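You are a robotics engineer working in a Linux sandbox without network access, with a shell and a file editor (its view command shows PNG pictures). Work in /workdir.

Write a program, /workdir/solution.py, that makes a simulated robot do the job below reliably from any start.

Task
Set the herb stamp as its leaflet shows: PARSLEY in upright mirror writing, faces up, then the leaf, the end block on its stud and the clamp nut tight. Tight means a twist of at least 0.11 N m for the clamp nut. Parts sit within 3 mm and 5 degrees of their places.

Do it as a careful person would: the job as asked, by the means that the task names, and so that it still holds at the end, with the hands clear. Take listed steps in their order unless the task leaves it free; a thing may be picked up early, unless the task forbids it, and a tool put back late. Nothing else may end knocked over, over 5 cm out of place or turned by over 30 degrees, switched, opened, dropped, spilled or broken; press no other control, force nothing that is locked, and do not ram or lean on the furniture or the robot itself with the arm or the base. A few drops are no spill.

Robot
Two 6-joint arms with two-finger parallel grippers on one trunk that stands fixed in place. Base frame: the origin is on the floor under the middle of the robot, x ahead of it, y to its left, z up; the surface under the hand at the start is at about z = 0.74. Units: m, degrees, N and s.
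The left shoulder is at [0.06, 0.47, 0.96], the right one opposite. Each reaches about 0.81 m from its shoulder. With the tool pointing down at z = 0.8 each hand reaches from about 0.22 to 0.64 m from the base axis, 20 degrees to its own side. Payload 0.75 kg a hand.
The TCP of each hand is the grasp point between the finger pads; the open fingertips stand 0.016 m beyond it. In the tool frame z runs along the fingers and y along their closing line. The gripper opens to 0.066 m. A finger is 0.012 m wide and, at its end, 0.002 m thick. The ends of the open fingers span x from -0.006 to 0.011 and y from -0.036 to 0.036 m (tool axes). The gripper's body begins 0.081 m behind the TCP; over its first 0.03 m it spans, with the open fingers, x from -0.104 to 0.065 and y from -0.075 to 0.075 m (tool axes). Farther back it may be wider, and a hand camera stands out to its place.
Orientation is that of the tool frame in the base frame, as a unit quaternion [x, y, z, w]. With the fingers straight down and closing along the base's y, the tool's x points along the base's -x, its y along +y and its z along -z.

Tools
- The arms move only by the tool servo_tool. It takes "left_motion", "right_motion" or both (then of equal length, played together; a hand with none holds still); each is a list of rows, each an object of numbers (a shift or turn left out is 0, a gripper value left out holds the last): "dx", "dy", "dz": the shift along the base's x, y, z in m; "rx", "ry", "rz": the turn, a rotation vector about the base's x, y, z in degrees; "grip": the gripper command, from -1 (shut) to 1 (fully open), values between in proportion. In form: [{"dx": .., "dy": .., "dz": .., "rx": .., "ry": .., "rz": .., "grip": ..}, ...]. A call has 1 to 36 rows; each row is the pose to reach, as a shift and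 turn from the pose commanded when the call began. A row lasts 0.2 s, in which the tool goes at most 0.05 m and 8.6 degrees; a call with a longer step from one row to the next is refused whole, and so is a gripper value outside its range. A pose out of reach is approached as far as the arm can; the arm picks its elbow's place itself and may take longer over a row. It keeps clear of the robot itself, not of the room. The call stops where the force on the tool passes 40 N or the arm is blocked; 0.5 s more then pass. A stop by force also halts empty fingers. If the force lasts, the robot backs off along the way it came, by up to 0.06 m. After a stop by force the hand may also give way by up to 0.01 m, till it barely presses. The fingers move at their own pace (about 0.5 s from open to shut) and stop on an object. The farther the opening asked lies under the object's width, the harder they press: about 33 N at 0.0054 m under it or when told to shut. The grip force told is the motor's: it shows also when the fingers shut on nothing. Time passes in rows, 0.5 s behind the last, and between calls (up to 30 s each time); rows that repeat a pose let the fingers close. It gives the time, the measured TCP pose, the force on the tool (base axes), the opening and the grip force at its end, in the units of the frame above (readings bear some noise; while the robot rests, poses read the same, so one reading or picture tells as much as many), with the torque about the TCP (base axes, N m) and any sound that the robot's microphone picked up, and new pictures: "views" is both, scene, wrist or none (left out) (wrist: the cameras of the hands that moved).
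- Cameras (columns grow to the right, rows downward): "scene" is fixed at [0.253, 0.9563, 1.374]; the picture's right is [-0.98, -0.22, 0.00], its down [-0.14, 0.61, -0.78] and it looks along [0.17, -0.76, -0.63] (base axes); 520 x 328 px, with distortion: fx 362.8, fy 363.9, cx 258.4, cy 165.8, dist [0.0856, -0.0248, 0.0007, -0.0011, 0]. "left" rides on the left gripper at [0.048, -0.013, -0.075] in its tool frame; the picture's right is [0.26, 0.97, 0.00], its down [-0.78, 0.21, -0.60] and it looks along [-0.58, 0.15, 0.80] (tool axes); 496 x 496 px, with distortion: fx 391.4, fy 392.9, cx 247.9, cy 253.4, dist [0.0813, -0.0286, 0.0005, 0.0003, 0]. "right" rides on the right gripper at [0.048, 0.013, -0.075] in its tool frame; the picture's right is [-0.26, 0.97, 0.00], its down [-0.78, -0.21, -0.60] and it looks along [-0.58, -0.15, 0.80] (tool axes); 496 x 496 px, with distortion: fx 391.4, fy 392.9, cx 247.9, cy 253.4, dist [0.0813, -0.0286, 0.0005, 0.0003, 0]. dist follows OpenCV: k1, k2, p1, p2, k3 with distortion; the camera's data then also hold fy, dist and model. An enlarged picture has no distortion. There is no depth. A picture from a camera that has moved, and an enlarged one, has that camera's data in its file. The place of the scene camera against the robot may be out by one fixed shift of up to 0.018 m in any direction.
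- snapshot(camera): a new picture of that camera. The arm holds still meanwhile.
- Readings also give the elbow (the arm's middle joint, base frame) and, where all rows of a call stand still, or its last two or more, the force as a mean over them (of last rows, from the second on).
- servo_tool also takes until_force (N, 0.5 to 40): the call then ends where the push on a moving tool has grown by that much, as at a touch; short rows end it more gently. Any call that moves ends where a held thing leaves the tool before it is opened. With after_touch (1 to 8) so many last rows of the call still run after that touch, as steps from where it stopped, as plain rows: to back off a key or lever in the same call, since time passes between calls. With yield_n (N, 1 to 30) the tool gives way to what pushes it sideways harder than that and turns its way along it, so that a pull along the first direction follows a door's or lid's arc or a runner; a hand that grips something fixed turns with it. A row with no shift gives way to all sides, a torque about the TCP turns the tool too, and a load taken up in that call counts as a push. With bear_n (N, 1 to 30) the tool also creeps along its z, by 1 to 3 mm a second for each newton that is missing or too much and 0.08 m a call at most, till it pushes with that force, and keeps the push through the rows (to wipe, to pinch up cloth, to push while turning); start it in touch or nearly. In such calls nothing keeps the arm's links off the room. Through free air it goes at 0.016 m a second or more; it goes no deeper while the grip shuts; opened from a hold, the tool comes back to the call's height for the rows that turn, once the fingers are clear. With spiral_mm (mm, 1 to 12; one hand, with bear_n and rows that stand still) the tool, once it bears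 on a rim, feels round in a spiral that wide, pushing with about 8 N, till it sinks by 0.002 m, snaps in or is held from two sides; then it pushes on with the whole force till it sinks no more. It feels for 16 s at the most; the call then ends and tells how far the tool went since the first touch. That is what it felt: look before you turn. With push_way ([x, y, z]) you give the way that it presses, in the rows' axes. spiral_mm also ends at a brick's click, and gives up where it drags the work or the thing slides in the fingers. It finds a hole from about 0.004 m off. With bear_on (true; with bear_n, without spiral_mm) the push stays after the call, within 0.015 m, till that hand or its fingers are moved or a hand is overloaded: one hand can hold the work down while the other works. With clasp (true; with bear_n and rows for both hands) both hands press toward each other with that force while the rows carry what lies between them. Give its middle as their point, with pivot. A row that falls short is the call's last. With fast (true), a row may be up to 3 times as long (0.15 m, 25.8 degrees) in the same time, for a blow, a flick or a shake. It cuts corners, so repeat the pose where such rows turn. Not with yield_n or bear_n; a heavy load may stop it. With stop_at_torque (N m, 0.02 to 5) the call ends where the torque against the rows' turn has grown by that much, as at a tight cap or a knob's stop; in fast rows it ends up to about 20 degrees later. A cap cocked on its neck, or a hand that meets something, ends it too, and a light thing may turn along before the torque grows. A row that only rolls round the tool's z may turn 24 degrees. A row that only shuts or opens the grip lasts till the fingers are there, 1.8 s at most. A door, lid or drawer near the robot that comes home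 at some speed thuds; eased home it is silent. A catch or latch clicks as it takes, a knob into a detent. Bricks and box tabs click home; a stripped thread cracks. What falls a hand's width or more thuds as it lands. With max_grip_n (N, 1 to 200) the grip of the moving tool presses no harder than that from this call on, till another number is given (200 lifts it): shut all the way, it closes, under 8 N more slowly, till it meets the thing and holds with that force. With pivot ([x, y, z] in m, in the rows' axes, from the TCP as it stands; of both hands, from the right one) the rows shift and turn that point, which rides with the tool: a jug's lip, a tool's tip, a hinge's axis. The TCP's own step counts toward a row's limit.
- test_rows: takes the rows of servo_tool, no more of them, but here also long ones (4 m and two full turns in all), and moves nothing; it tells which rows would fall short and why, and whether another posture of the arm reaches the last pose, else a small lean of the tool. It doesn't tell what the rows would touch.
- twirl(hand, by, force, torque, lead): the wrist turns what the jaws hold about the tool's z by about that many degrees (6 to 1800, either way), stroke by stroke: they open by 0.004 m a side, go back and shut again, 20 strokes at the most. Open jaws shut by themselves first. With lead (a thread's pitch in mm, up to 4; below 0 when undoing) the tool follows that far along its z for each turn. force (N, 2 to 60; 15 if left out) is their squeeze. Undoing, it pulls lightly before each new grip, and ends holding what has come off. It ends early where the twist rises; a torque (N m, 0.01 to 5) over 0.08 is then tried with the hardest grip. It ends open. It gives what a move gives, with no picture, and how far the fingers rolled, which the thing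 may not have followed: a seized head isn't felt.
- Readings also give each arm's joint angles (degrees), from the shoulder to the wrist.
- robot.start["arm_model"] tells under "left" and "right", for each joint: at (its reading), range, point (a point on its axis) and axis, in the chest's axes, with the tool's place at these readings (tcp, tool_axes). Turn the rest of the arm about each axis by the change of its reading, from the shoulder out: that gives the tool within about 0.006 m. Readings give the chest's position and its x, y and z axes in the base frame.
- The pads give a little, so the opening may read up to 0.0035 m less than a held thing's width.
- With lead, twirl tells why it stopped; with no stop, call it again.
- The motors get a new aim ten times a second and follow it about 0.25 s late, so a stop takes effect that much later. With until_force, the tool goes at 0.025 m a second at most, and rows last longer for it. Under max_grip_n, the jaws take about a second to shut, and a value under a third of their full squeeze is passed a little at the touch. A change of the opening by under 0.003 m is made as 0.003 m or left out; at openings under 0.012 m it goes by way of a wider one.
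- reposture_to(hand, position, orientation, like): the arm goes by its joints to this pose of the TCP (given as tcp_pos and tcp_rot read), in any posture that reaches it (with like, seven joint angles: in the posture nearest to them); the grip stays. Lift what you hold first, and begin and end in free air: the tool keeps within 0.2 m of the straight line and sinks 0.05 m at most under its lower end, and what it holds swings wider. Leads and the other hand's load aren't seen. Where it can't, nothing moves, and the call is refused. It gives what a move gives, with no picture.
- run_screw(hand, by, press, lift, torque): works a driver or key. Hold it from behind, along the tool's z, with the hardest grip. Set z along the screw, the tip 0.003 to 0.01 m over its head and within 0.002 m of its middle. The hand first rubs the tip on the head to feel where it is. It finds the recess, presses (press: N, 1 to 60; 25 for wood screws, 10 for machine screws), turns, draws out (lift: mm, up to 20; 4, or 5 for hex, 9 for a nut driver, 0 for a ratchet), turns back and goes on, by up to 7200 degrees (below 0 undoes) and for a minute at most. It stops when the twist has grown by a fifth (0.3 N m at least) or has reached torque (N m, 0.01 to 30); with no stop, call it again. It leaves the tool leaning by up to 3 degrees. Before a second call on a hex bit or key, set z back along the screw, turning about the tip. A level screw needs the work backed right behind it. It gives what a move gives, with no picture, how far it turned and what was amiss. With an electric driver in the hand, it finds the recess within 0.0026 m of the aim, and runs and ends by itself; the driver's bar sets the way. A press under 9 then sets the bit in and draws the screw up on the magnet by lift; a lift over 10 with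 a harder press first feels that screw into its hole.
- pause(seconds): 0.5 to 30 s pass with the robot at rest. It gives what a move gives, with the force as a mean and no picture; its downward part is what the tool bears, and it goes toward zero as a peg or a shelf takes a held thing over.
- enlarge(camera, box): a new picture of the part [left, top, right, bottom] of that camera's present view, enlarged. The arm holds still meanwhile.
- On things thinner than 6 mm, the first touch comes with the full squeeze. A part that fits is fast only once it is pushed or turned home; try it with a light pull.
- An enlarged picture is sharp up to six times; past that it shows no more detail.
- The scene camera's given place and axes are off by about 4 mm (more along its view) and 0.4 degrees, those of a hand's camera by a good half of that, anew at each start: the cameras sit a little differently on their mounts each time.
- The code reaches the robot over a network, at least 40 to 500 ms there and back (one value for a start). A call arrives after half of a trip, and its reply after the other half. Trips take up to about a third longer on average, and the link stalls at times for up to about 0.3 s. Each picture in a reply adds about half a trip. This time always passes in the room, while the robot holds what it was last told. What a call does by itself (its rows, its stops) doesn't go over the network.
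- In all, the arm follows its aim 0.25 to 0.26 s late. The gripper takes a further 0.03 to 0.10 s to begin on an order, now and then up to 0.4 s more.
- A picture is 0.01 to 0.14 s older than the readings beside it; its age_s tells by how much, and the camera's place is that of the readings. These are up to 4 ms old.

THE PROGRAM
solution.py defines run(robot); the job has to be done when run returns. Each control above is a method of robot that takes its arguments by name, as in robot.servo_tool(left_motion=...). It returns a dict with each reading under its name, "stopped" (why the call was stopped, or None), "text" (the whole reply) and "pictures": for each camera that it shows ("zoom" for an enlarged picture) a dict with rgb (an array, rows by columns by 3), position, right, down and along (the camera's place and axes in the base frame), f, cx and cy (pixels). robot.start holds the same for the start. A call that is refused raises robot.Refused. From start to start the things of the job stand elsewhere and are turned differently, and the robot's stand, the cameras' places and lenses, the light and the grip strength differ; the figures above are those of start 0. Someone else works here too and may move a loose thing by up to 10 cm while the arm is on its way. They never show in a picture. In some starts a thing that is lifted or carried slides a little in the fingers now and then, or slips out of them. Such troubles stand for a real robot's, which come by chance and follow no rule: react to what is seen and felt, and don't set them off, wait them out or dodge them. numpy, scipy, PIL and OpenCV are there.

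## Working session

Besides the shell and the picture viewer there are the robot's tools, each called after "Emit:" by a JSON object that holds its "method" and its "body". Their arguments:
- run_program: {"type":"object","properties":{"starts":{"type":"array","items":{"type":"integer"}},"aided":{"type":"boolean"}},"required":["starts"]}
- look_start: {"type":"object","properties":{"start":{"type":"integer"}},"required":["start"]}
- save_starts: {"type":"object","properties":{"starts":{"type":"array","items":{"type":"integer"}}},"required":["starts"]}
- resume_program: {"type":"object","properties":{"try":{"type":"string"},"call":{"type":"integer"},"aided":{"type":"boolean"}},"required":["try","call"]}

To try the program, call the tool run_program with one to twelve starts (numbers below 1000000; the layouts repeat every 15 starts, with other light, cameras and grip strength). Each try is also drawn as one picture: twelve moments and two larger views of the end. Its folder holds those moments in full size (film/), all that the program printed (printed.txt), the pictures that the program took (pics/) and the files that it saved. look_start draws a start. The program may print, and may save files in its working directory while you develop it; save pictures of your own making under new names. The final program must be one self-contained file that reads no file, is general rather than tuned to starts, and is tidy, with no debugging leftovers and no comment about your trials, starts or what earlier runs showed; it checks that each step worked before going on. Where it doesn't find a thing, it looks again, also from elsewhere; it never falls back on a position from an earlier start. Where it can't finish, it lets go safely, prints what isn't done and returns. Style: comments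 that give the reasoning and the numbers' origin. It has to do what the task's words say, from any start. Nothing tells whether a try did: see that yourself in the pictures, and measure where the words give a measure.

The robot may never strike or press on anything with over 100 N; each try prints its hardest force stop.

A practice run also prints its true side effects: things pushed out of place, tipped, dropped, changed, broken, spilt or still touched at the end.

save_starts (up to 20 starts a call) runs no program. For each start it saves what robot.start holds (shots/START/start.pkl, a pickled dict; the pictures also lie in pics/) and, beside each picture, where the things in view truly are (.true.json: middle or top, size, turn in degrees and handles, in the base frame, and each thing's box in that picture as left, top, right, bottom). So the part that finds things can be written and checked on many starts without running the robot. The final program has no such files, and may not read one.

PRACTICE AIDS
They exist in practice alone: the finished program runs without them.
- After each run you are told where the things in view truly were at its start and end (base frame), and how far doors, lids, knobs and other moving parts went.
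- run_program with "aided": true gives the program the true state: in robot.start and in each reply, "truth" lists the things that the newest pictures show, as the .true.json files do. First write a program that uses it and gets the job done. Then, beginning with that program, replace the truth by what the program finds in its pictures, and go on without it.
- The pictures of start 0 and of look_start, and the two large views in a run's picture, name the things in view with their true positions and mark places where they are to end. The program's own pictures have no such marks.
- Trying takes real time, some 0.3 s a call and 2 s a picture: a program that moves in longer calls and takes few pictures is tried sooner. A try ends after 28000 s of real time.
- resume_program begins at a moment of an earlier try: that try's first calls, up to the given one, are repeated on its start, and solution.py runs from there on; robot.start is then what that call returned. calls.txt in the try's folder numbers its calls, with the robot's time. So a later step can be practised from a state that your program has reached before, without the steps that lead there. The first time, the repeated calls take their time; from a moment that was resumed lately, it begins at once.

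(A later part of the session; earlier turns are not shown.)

View /workdir/tmp/m.png

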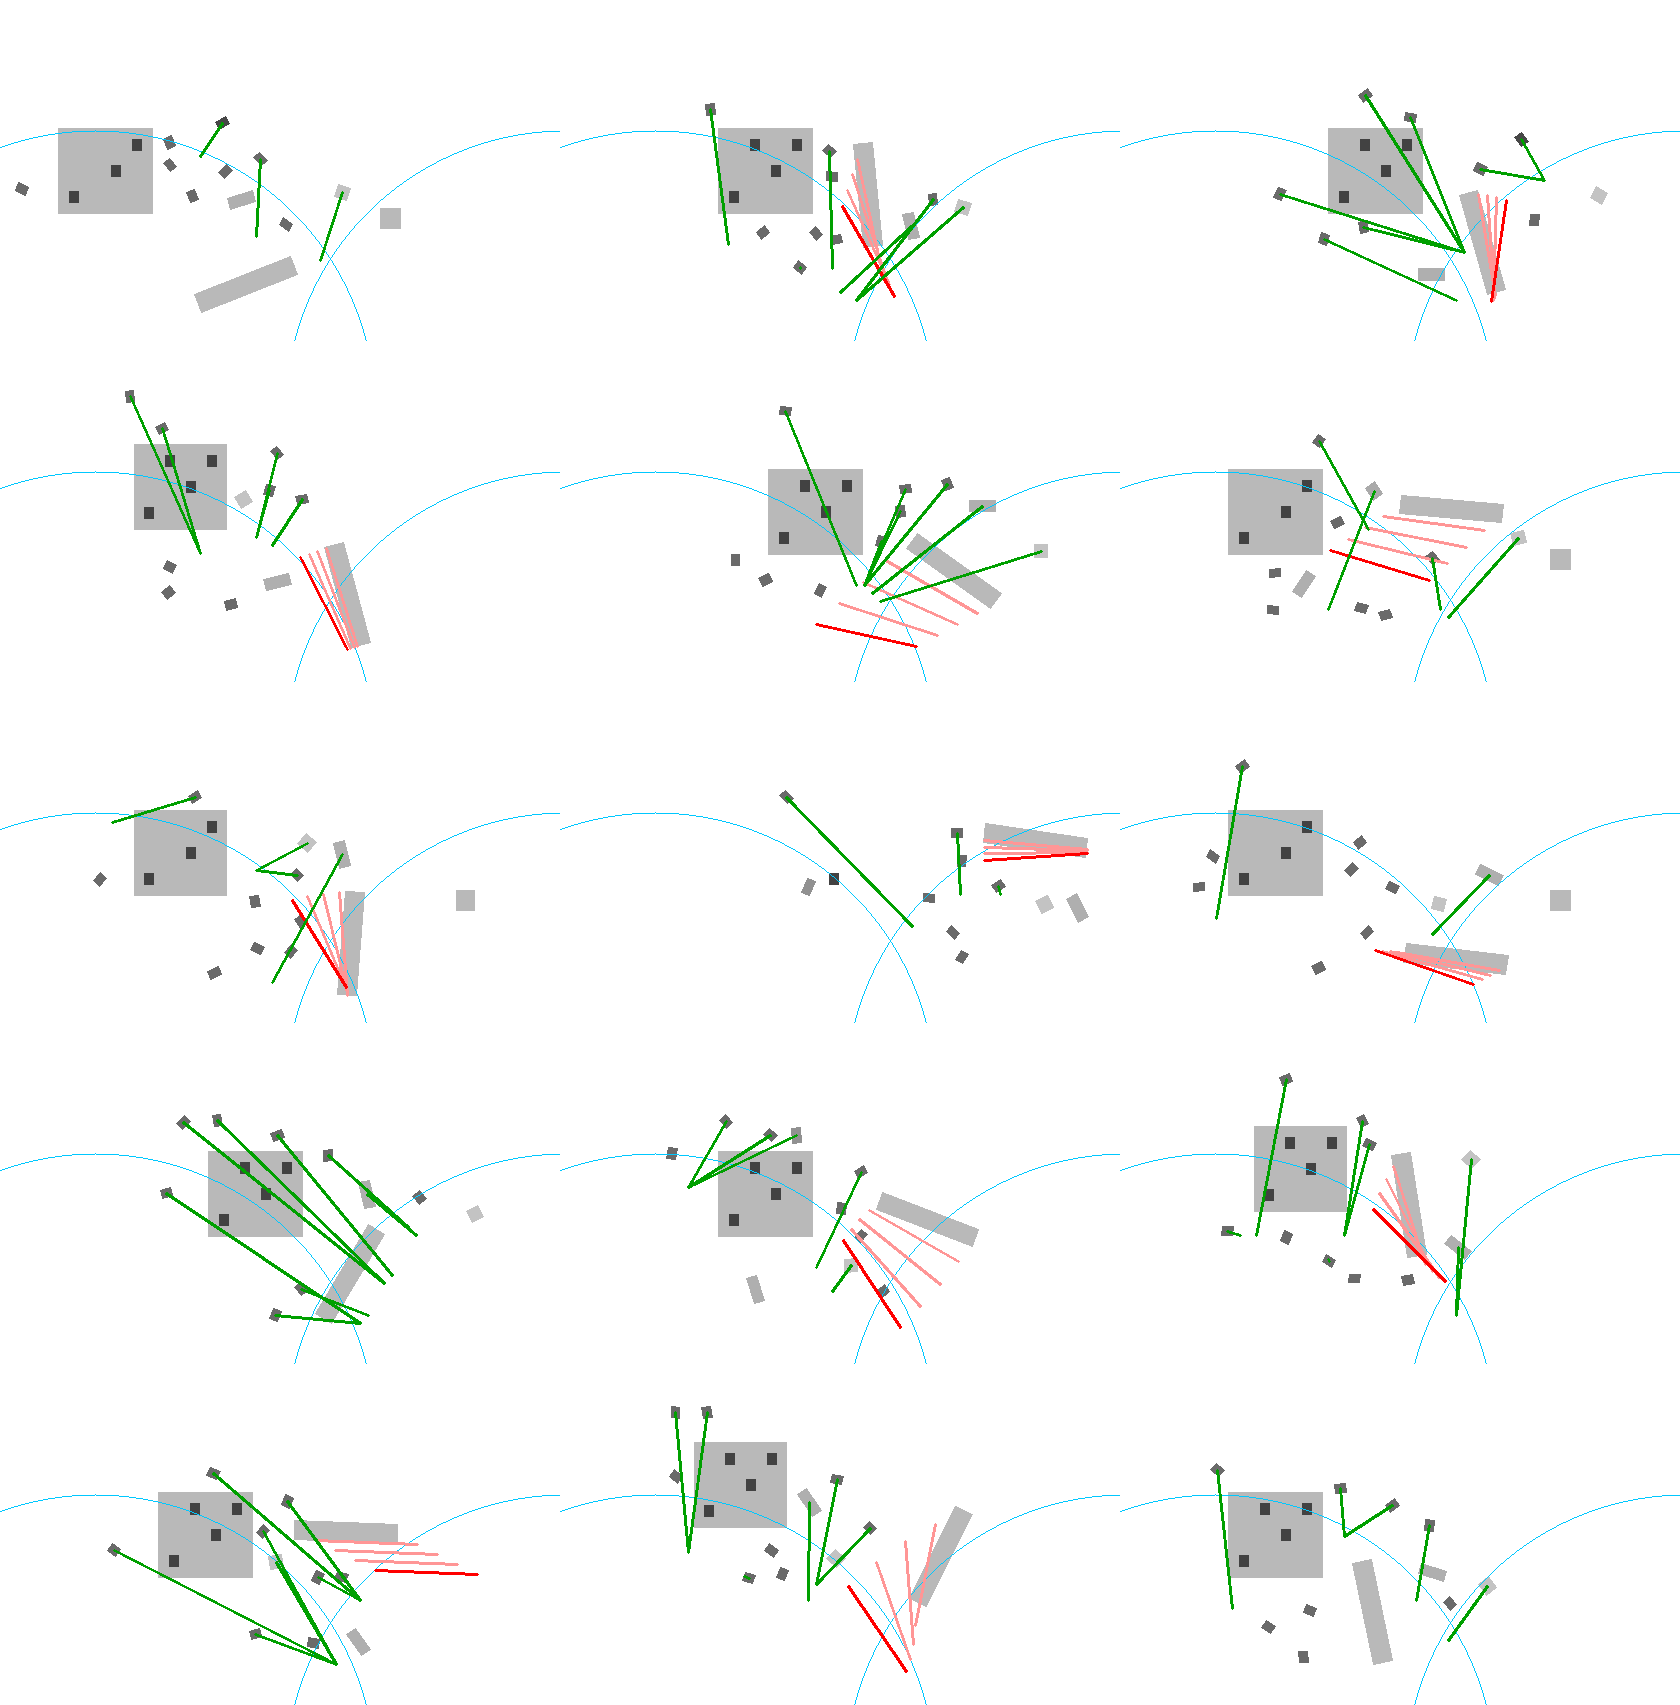

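```bash
cd /workdir; wc -l src/* dev/*.py
```

```text
    78 src/10_geometry.py
    98 src/20_view.py
   152 src/30_fit.py
   138 src/40_shapes.py
   168 src/45_find.py
   189 src/50_arm.py
    92 src/60_hand.py
    56 src/65_calibrate.py
   216 src/70_bench.py
   224 src/80_plan.py
    23 dev/cal1.py
    80 dev/cal2.py
    13 dev/cal3.py
    49 dev/err1.py
    24 dev/err2.py
    48 dev/ex.py
    39 dev/ex2.py
    16 dev/fing.py
    47 dev/glyph_extract.py
    35 dev/glyph_poly.py
    24 dev/kin.py
    69 dev/lib.py
    21 dev/mont.py
    44 dev/pl1.py
     6 dev/pl2.py
     7 dev/pl3.py
    15 dev/plot.py
     8 dev/pr.py
    13 dev/rec.py
    27 dev/survey_solution.py
    15 dev/sv.py
     9 dev/sv10.py
    17 dev/sv11.py
    13 dev/sv12.py
    12 dev/sv13.py
    16 dev/sv14.py
    13 dev/sv2.py
    18 dev/sv3.py
    25 dev/sv4.py
    22 dev/sv5.py
    13 dev/sv6.py
    16 dev/sv7.py
     9 dev/sv8.py
     8 dev/sv9.py
    21 dev/sw1.py
    11 dev/t1.py
    31 dev/t2.py
     9 dev/t3.py
    31 dev/t4.py
    11 dev/t5.py
    15 dev/t6.py
  2354 total
```

```bash
cd /workdir; cat src/10_geometry.py src/20_view.py src/30_fit.py src/40_shapes.py
```

```text
import itertools

import cv2
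import numpy as np
from scipy.spatial.transform import Rotation

# ---------------------------------------------------------------------------------------------
# Geometry. Lengths are in millimetres and angles in degrees; poses are 4 x 4 matrices.
# ---------------------------------------------------------------------------------------------

EX, EY, EZ = np.eye(3)
TABLE = 740.0


def unit(v):
    return v / np.maximum(np.linalg.norm(v, axis=-1, keepdims=True), 1e-12)


def turn(rotvec):
    return cv2.Rodrigues(np.radians(np.asarray(rotvec, float)))[0]


def rotvec_of(R):
    return Rotation.from_matrix(R).as_rotvec(degrees=True)


def frame(R=None, p=(0, 0, 0)):
    T = np.eye(4)
    if R is not None:
        T[:3, :3] = R
    T[:3, 3] = p
    return T


def shift(x=0.0, y=0.0, z=0.0):
    return frame(None, (x, y, z))


def inverse(T):
    return frame(T[:3, :3].T, -T[:3, :3].T @ T[:3, 3])


def apply(T, points):
    return np.asarray(points, float) @ T[:3, :3].T + T[:3, 3]


def wrap(angle):
    return (angle + 180.0) % 360.0 - 180.0


def heading(v):
    return np.degrees(np.arctan2(v[1], v[0]))


def angle_between(a, b):
    return np.degrees(np.arccos(np.clip(unit(a) @ unit(b), -1, 1)))


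def swing(a, b):
    """The least rotation that takes direction a to direction b, as a rotation vector."""
    return unit(np.cross(a, b)) * angle_between(a, b)


def flat_distance(a, b):
    return float(np.hypot(a[0] - b[0], a[1] - b[1]))


def corners(low, high):
    return np.array(list(itertools.product(*zip(low, high))), float)


def behind_box(points, eye, low, high):
    """Which points the box hides from the eye (all in the box's own axes)."""
    way = eye - points
    way = np.where(np.abs(way) < 1e-9, 1e-9, way)
    a, b = (np.asarray(low) - points) / way, (np.asarray(high) - points) / way
    enter, leave = np.minimum(a, b).max(1), np.maximum(a, b).min(1)
    return leave > np.maximum(enter, 0)


# ---------------------------------------------------------------------------------------------
# Pictures
# ---------------------------------------------------------------------------------------------

def blur(image, sigma):
    return cv2.GaussianBlur(image, (0, 0), sigma)


def disc(radius):
    return cv2.getStructuringElement(cv2.MORPH_ELLIPSE, (2 * int(radius) + 1,) * 2)


def ramp(x, zero, one):
    return np.clip((x - zero) / (one - zero), 0, 1).astype(np.float32)


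def sample(image, uv):
    """The image's values at the places uv, of any shape (..., 2); zero outside it."""
    flat = np.asarray(uv, np.float32).reshape(-1, 2)
    count = len(flat)
    grid = np.resize(flat, (count // 1024 + 1, 1024, 2))
    values = cv2.remap(image, grid, None, cv2.INTER_LINEAR).reshape(-1, *image.shape[2:])
    return values[:count].reshape(np.shape(uv)[:-1] + image.shape[2:])


def blobs(mask):
    """Each connected patch of the mask, as an array of its pixels (column, row)."""
    count, labels, stats, _ = cv2.connectedComponentsWithStats(mask.astype(np.uint8))
    for k in range(1, count):
        x, y, w, h = stats[k, :4]
        yield np.argwhere(labels[y:y + h, x:x + w] == k)[:, ::-1] + (x, y)


class View:
    """A white-balanced pinhole picture, its camera's pose, and where it shows the room."""

    def __init__(self, rgb, f, centre, pose, clear):
        self.rgb, self.f, self.centre, self.pose, self.clear = rgb, f, np.array(centre), pose, clear
        self.eye = pose[:3, 3]
        self.maps, self.blocks = {}, None

    def project(self, points):
        local = (np.asarray(points) - self.eye) @ self.pose[:3, :3]
        return self.f * local[..., :2] / np.maximum(local[..., 2:], 1.0) + self.centre

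    def ray(self, uv):
        uv = (np.asarray(uv, float) - self.centre) / self.f
        return unit(np.concatenate([uv, np.ones_like(uv[..., :1])], -1) @ self.pose[:3, :3].T)

    def on_level(self, uv, z):
        """Where the rays through uv meet the height z."""
        way = self.ray(uv)
        return self.eye + way * (z - self.eye[2]) / np.minimum(way[..., 2:], -0.05)

    def scale_at(self, point):
        """Pixels per millimetre."""
        return self.f / np.linalg.norm(point - self.eye)

    def shows(self, points):
        return sample(self.clear, self.project(points)) > 0.99

    def patch(self, point, radius, scale):
        """The view turned toward the point and cut to that radius, at so many pixels per mm."""
        axes = turn(swing(self.pose[:3, 2], point - self.eye)) @ self.pose[:3, :3]
        half = int(radius * scale)
        patch = View(None, scale * np.linalg.norm(point - self.eye), (half, half),
                     frame(axes, self.eye), None)
        lens = [np.array([[v.f, 0, v.centre[0]], [0, v.f, v.centre[1]], [0, 0, 1]])
                for v in (self, patch)]
        warp = lens[0] @ self.pose[:3, :3].T @ axes @ np.linalg.inv(lens[1])
        shrink = self.scale_at(point) / scale
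        source = blur(self.rgb, 0.4 * shrink) if shrink > 1.5 else self.rgb
        size, flags = (2 * half + 1,) * 2, cv2.INTER_LINEAR | cv2.WARP_INVERSE_MAP
        patch.rgb = cv2.warpPerspective(source, warp, size, flags=flags,
                                        borderMode=cv2.BORDER_REPLICATE)
        patch.clear = cv2.warpPerspective(self.clear, warp, size, flags=flags)
        return patch

    def map(self, stuff):
        """How much each pixel looks like "red", "wood", "brass" or "steel", from 0 to 1."""
        if not self.maps:
            r, g, b = np.log(blur(self.rgb, 0.7) + 10).transpose(2, 0, 1)
            self.maps = {"r-g": r - g, "g-b": g - b, "light": (r + g + b) / 3}
        if stuff not in self.maps:
            self.maps[stuff] = STUFFS[stuff](self.maps["r-g"], self.maps["g-b"], self.maps["light"])
        return self.maps[stuff]


# Of the logarithms of red over green, green over blue, and brightness. Wood and brass that face
# a lamp bleach out to white.
STUFFS = {
    "red": lambda rg, gb, light: ramp(rg - 0.7 * np.maximum(gb, 0), 0.15, 0.5),
    "wood": lambda rg, gb, light: np.maximum(ramp(rg + gb, 0.12, 0.4), ramp(light, 5.4, 5.52)),
    "brass": lambda rg, gb, light: np.maximum(ramp(gb, 0.15, 0.6), ramp(light, 5.4, 5.52)),
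    "steel": lambda rg, gb, light: ramp(np.abs(rg) + np.abs(gb), 0.25, 0.1) * ramp(light, 5.4, 5.0),
}


# ---------------------------------------------------------------------------------------------
# Fitting a shape's edges to a picture
# ---------------------------------------------------------------------------------------------

# An edge is the RIM of a thing against what lies behind it, a CREASE between two of its faces,
# the outline of a red GLYPH, the lip of a dark HOLE, or the outline of the holder's STUD.
RIM, CREASE, GLYPH, HOLE, STUD = KINDS = range(5)
# Brightness and two colour differences; the latter count more, as shadows leave them alone.
CHANNELS = np.array([[0.33, 0.8, 0.0], [0.34, -0.8, 0.8], [0.33, 0.0, -0.8]], np.float32)


def edge_points(at, along, outward, kind):
    """Edges are held as rows of: place (3), direction (3), the way out of the thing (3), kind."""
    at = np.atleast_2d(at)
    columns = [np.broadcast_to(v, at.shape) for v in (at, along, outward)]
    return np.hstack(columns + [np.full((len(at), 1), kind)])


def line_edge(a, b, outward, kind, step):
    a, b = np.asarray(a, float), np.asarray(b, float)
    count = max(1, int(round(np.linalg.norm(b - a) / step)))
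    share = (np.arange(count)[:, None] + 0.5) / count
    return edge_points(a + (b - a) * share, unit(b - a), outward, kind)


def box_edges(low, high, eye, step, rounding=0.0, trim=1.0):
    """The edges of a box with rounded edges that the eye sees; trim spares the corners."""
    low, high = np.asarray(low, float), np.asarray(high, float)
    middle, half, axes, found = (low + high) / 2, (high - low) / 2, np.eye(3), []
    for k, si, sj in itertools.product(range(3), (-1, 1), (-1, 1)):
        i, j = (k + 1) % 3, (k + 2) % 3
        ni, nj = si * axes[i], sj * axes[j]
        core = middle + ni * (half[i] - rounding) + nj * (half[j] - rounding)
        facing = int((eye - core) @ ni > rounding) + int((eye - core) @ nj > rounding)
        if facing == 0:
            continue
        outward = unit(ni + nj)
        if facing == 1:
            graze = unit(np.cross(axes[k], eye - core))
            outward = graze * np.sign(graze @ outward)
        core, reach = core + rounding * outward, axes[k] * (half[k] - trim)
        found.append(line_edge(core - reach, core + reach, outward, (RIM, CREASE)[facing - 1], step))
    return np.vstack(found)


def circle_edge(centre, radius, kind, step):
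    angle = np.linspace(0, 2 * np.pi, max(12, int(2 * np.pi * radius / step)), endpoint=False)
    outward = np.stack([np.cos(angle), np.sin(angle), 0 * angle], 1)
    return edge_points(centre + radius * outward, np.cross(EZ, outward), outward, kind)


def cylinder_edges(x, radius, foot, top, bevel, eye, step):
    """The seen edges of an upright cylinder about (x, 0), looked at from above."""
    toward = (eye - (x, 0, 0)) * (1, 1, 0)
    lid, base = (circle_edge(np.array([x, 0, z]), radius, RIM, step) for z in (top, foot + bevel))
    lid[:, :3] -= bevel * lid[:, 6:9]
    near = lid[:, 6:9] @ toward > radius
    lid[near, 9] = CREASE
    found = [lid, base[near]]
    if np.linalg.norm(toward) > 1.5 * radius:
        aside = np.degrees(np.arccos(radius / np.linalg.norm(toward)))
        for sign in (-1, 1):
            outward = turn(EZ * sign * aside) @ unit(toward)
            side = radius * outward + (x, 0, 0)
            found.append(line_edge(side + EZ * foot, side + EZ * top, outward, RIM, step))
    return np.vstack(found)


def edges_in_picture(view, pose, edges):
    """Places in the room, places in the picture, and outward unit normals in the picture."""
    points = apply(pose, edges[:, :3])
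    uv = view.project(points)
    along = view.project(points + 0.1 * edges[:, 3:6] @ pose[:3, :3].T) - uv
    outward = view.project(points + 0.1 * edges[:, 6:9] @ pose[:3, :3].T) - uv
    normal = unit(along[:, ::-1] * (1, -1))
    normal *= np.where((normal * outward).sum(1) < 0, -1, 1)[:, None]
    return points, uv, normal


def seen_edges(view, shape, pose, step, screens=()):
    """The shape's edge points that neither the fingers nor the screens (shape, pose) hide."""
    edges = shape.edges(apply(inverse(pose), view.eye), step)
    points = apply(pose, edges[:, :3])
    seen = view.shows(points)
    for other, other_pose in screens:
        back = inverse(other_pose)
        seen &= ~behind_box(apply(back, points), apply(back, view.eye),
                            other.low - 0.4, other.high + 0.4)
    return edges[seen], float(seen.mean())


def find_steps(view, uv, normal, kind, reach):
    """Along each normal, the offset in pixels to the likeliest colour step, and its clearness."""
    offsets = np.arange(-np.ceil(reach) - 1.5, np.ceil(reach) + 1.51, 0.5)
    spots = uv[:, None] + offsets[:, None] * normal[:, None]
    beside = normal[:, None, ::-1] * (1, -1)
    profile = sum(sample(view.rgb, spots + k * beside) for k in (-1.5, 0, 1.5)) / 3
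    change = (profile[:, 4:] - profile[:, :-4]) / (profile.mean((1, 2))[:, None, None] + 20)
    offsets = offsets[2:-2]
    strength = np.linalg.norm(change @ CHANNELS, axis=2)
    strength[kind == GLYPH] = np.maximum(change[kind == GLYPH, :, 1], 0)
    strength[kind == HOLE] = np.maximum(change[kind == HOLE].mean(2), 0)
    strength *= sample(view.clear, spots[:, 2:-2]) > 0.5
    left, mid, right = strength[:, :-2], strength[:, 1:-1], strength[:, 2:]
    merit = (mid >= left) * (mid > right) * mid / (mid + 0.25)
    best = np.argmax(merit * np.exp(-0.7 * (offsets[1:-1] / reach) ** 2), axis=1)
    left, mid, right, merit = (v[np.arange(len(uv)), best] for v in (left, mid, right, merit))
    nudge = 0.25 * (left - right) / np.minimum(left - 2 * mid + right, -1e-6)
    return offsets[1:-1][best] + np.clip(nudge, -0.3, 0.3), ramp(mid, 0.02, 0.15) * (merit > 0)


class Fit:
    """A shape's pose in one picture. support is the share of its seen edges that were found."""

    def __init__(self, shape, pose, support=0.0, seen=0.0, by_kind=(0,) * len(KINDS)):
        self.shape, self.pose, self.support, self.seen = shape, pose, support, seen
        self.by_kind = by_kind


def fit_shape(view, shape, pose, slack, prior=None, reach=5.0, screens=()):
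    """Moves the pose till the shape's edges lie on the picture's.

    slack is how far the pose may stray from the prior, as standard deviations along and about
    the base axes (6 numbers), or as a whole covariance matrix."""
    prior = pose if prior is None else prior
    slack = np.asarray(slack, float)
    stiffness = np.linalg.inv(slack if slack.ndim == 2 else np.diag(slack ** 2))
    step = max(shape.step, 3.0 / view.scale_at(pose[:3, 3]))
    for reach in (reach, reach, 0.6 * reach + 0.8, 0.3 * reach + 1.4, 2.0, 2.0):
        edges, seen = seen_edges(view, shape, pose, step, screens)
        if len(edges) < 12:
            return Fit(shape, pose)
        points, uv, normal = edges_in_picture(view, pose, edges)
        offset, clearness = find_steps(view, uv, normal, edges[:, 9], reach)
        # How each point's offset changes as the shape shifts and turns about its own origin.
        push = np.stack([((view.project(points + 0.1 * e) - uv) * normal).sum(1) * 10
                         for e in (EX, EY, EZ)], 1)
        slope = np.hstack([push, np.radians(np.cross(points - pose[:3, 3], push))])
        stray = np.r_[pose[:3, 3] - prior[:3, 3], rotvec_of(pose[:3, :3] @ prior[:3, :3].T)]
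        # Neighbouring points share their errors, so each counts as if it were a pixel uncertain.
        trust = clearness * np.where(edges[:, 9] == CREASE, shape.crease_trust, 1.0)
        move = np.zeros(6)
        for width in (reach, 0.6 * reach, 0.4 * reach):
            weight = trust / (1 + ((offset - slope @ move) / width) ** 2) ** 2
            move = np.linalg.solve(slope.T @ (slope * weight[:, None]) + stiffness,
                                   slope.T @ (weight * offset) - stiffness @ stray)
        pose = frame(turn(move[3:]) @ pose[:3, :3], pose[:3, 3] + move[:3])
    hit = clearness * np.exp(-0.5 * ((offset - slope @ move) / 0.9) ** 2)
    by_kind = [hit[edges[:, 9] == k].sum() / max((edges[:, 9] == k).sum(), 1) for k in KINDS]
    return Fit(shape, pose, float(hit.mean()), seen, by_kind)


# ---------------------------------------------------------------------------------------------
# The shapes, measured in enlarged pictures. Each has its origin in the middle of its underside
# and the axes that it has in the finished stamp: x from the stud toward the P, y the letters' up.
# ---------------------------------------------------------------------------------------------

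# Outlines of the raised faces as seen from above, in tenths of a millimetre; "|" begins a hole.
# T, F, V and B belong on the letter board and are here so that they aren't taken for others.
GLYPHS = {
    "P": "-51,71 -62,58 -68,39 -67,15 -59,-3 -46,-15 -24,-25 33,-25 33,-83 68,-83 68,83 -16,83 "
         "-39,78 | -31,40 -24,50 -9,55 33,55 33,3 -9,2 -16,4 -26,11 -31,18 -33,31",
    "A": "-18,84 -72,-84 -41,-84 -28,-40 28,-40 41,-84 72,-84 18,84 | 0,52 20,-14 -20,-14",
    "R": "71,83 -23,83 -45,75 -57,64 -62,53 -65,42 -65,29 -62,15 -56,4 -46,-7 -31,-13 -72,-83 "
         "-35,-83 1,-20 38,-20 38,-83 71,-83 | -29,44 -19,53 -9,55 38,55 38,8 -14,9 -22,12 -30,23",
    "S": "-41,78 -57,64 -63,55 -65,41 -33,37 -29,47 -23,53 -8,58 7,58 18,55 26,49 29,42 28,34 "
         "25,28 16,22 -40,8 -54,1 -63,-9 -70,-23 -69,-45 -65,-58 -54,-70 -41,-77 -20,-83 17,-83 "
         "31,-80 49,-72 58,-65 65,-55 70,-39 37,-33 32,-45 25,-52 12,-57 -11,-57 -20,-56 -30,-51 "
         "-35,-45 -37,-37 -35,-28 -23,-17 31,-5 45,2 55,11 61,23 63,44 58,60 49,70 38,77 20,83 "
         "-15,84",
    "L": "62,83 26,83 26,-55 -62,-55 -62,-83 62,-83",
    "E": "-62,83 -62,55 32,55 32,14 -55,14 -55,-13 32,-13 32,-56 -68,-56 -68,-83 68,-83 68,83",
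    "Y": "-72,83 -17,-14 -17,-83 17,-83 17,-14 72,83 37,83 0,13 -37,83",
    "leaf": "0,98 -22,82 -39,62 -51,37 -55,10 -51,-14 -43,-34 -29,-54 -8,-72 -8,-96 8,-96 8,-72 "
            "29,-54 43,-34 51,-14 55,10 51,37 39,62 22,82",
    "T": "-71,83 -71,55 -18,55 -18,-83 18,-83 18,55 71,55 71,83",
    "F": "-61,83 -61,55 26,55 26,5 -59,5 -59,-22 26,-22 26,-83 61,-83 61,83",
    "V": "-72,83 -16,-83 16,-83 72,83 38,83 0,-46 -38,83",
    "B": "71,83 -21,82 -41,77 -56,66 -62,50 -62,28 -52,12 -36,5 -54,-2 -67,-14 -72,-27 -71,-49 "
         "-66,-61 -58,-69 -46,-77 -19,-83 71,-83 | -36,-25 -27,-14 -12,-10 37,-11 37,-56 -18,-56 "
         "-30,-50 -36,-42 | -27,45 -18,53 -8,56 37,56 37,17 -13,17 -21,21 -27,29",
}


class Block:
    """A wooden block with a raised red face. With no name it is the bare block."""
    stuff, symmetry, step, crease_trust = "wood", 180, 1.0, 0.3
    body, relief, rounding = 27.25, 2.5, 0.6
    low, high = np.array([-8.5, -11.0, 0.0]), np.array([8.5, 11.0, 29.75])

    def __init__(self, name=None):
        self.name = name
        self.face = np.zeros((240, 240), np.float32)
        if name is None:
            return
        rings = [np.array([p.split(",") for p in ring.split()], int)
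                 for ring in GLYPHS[name].split("|")]
        cv2.fillPoly(self.face, [ring + 120 for ring in rings], 1.0)
        self.sides = []
        for number, ring in enumerate(rings):
            sign = np.sign(cv2.contourArea(ring.astype(np.float32), True)) * (-1 if number else 1)
            ring = np.c_[ring / 10, np.zeros(len(ring))]
            self.sides += [(a, b, sign * np.cross(unit(b - a), EZ))
                           for a, b in zip(ring, np.roll(ring, -1, 0))]
        self.outlines = {}

    def raised(self, xy):
        return sample(self.face, xy * 10 + 120)

    def behind_face(self, points, eye):
        way = (eye - points) / np.maximum(eye[2] - points[:, 2:], 1.0)
        rise = self.body + self.relief * np.linspace(0.2, 1, 5)[:, None, None] - points[:, 2:]
        return (self.raised((points + way * rise)[..., :2]) > 0.5).any(0)

    def edges(self, eye, step):
        box = box_edges(self.low, (*self.high[:2], self.body), eye, step, self.rounding, 1.5)
        if self.name is None or eye[2] < self.body + self.relief:
            return box
        key = round(step, 1)
        if key not in self.outlines:
            self.outlines[key] = np.vstack([line_edge(*side, GLYPH, key) for side in self.sides])
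        # Red meets wood at the top of a flank that faces away, and at the foot of one that shows.
        outline = self.outlines[key].copy()
        shows = ((eye - outline[:, :3]) * outline[:, 6:9]).sum(1) > 0
        outline[:, 2] = np.where(shows, self.body, self.body + self.relief)
        way = (eye - outline[:, :3]) / (eye[2] - outline[:, 2:3])
        beyond = outline[:, :3] + 0.5 * outline[:, 6:9] + way * (self.body - outline[:, 2:3])
        outline = outline[~self.behind_face(beyond, eye)]
        return np.vstack([box[~self.behind_face(box[:, :3], eye)], outline])


class EndBlock:
    name, stuff, symmetry, step, crease_trust = "end block", "steel", 180, 1.5, 0.5
    rounding, hole_x, hole = 0.8, -12.0, 4.75
    low, high = np.array([-26.0, -11.0, 0.0]), np.array([26.0, 11.0, 16.0])

    def edges(self, eye, step):
        found = [box_edges(self.low, self.high, eye, step, self.rounding, 1.5)]
        for z, seen in ((0, eye[2] < -20), (self.high[2], eye[2] > self.high[2] + 20)):
            if seen:
                found.append(circle_edge(np.array([self.hole_x, 0, z]), self.hole, HOLE, step / 2))
        return np.vstack(found)


class Nut:
    stuff, symmetry, step, crease_trust = "brass", 1, 1.2, 0.5

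    def __init__(self, name, radius, height, hole):
        self.name, self.radius, self.height, self.hole, self.bevel = name, radius, height, hole, 0.4
        self.low, self.high = np.array([-radius, -radius, 0]), np.array([radius, radius, height])

    def edges(self, eye, step):
        return np.vstack([cylinder_edges(0, self.radius, 0, self.height, self.bevel, eye, step),
                          circle_edge(EZ * self.height, self.hole, CREASE, step)])


class Holder:
    name, stuff, symmetry, step, crease_trust = "holder", "brass", 180, 2.0, 0.7
    half_length, half_width, rim, floor = 103.0, 19.0, 14.0, 8.0
    channel_x0, channel_x1, channel_half = -95.0, 95.0, 11.5
    stud_x, stud_radius, stud_top = -83.0, 4.0, 35.0
    low, high = np.array([-103.0, -19.0, 0.0]), np.array([103.0, 19.0, 14.0])

    def edges(self, eye, step):
        size = np.array([self.half_length, self.half_width, self.rim])
        outer = box_edges(size * (-1, -1, 0), size, eye, step, trim=4.0)
        found = [outer[np.abs(outer[:, 5]) < 0.5]]
        ring = np.array([[self.channel_x0, -self.channel_half, 0], [self.channel_x1, -self.channel_half, 0],
                         [self.channel_x1, self.channel_half, 0], [self.channel_x0, self.channel_half, 0]])
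        for a, b in zip(ring, np.roll(ring, -1, 0)):
            inward = np.cross(EZ, unit(b - a))
            # Only a wall that faces the eye makes edges: rim and floor have the same sheen.
            if (eye - a) @ inward > 0.04 * np.linalg.norm(eye - (a + b) / 2):
                found += [line_edge(a + EZ * z, b + EZ * z, inward, CREASE, step)
                          for z in (self.rim, self.floor)]
        found = np.vstack(found)
        reach = np.array([self.stud_radius, self.stud_radius, 0])
        foot = np.array([self.stud_x, 0, self.floor])
        found = found[~behind_box(found[:, :3], eye, foot - reach, foot + reach + EZ * (self.stud_top - self.floor))]
        stud = cylinder_edges(self.stud_x, self.stud_radius, self.floor, self.stud_top, 0.5, eye, step / 2)
        stud[:, 9] = STUD
        return np.vstack([found, stud[stud[:, 2] > self.floor + 1]])


BLOCKS = {name: Block(name) for name in GLYPHS}
BARE_BLOCK, END_BLOCK, HOLDER = Block(), EndBlock(), Holder()
# The clay extruder's thumb nuts look alike but are larger.
NUT, THUMB_NUT = Nut("clamp nut", 13.0, 12.0, 5.2), Nut("thumb nut", 14.0, 15.0, 5.2)
```

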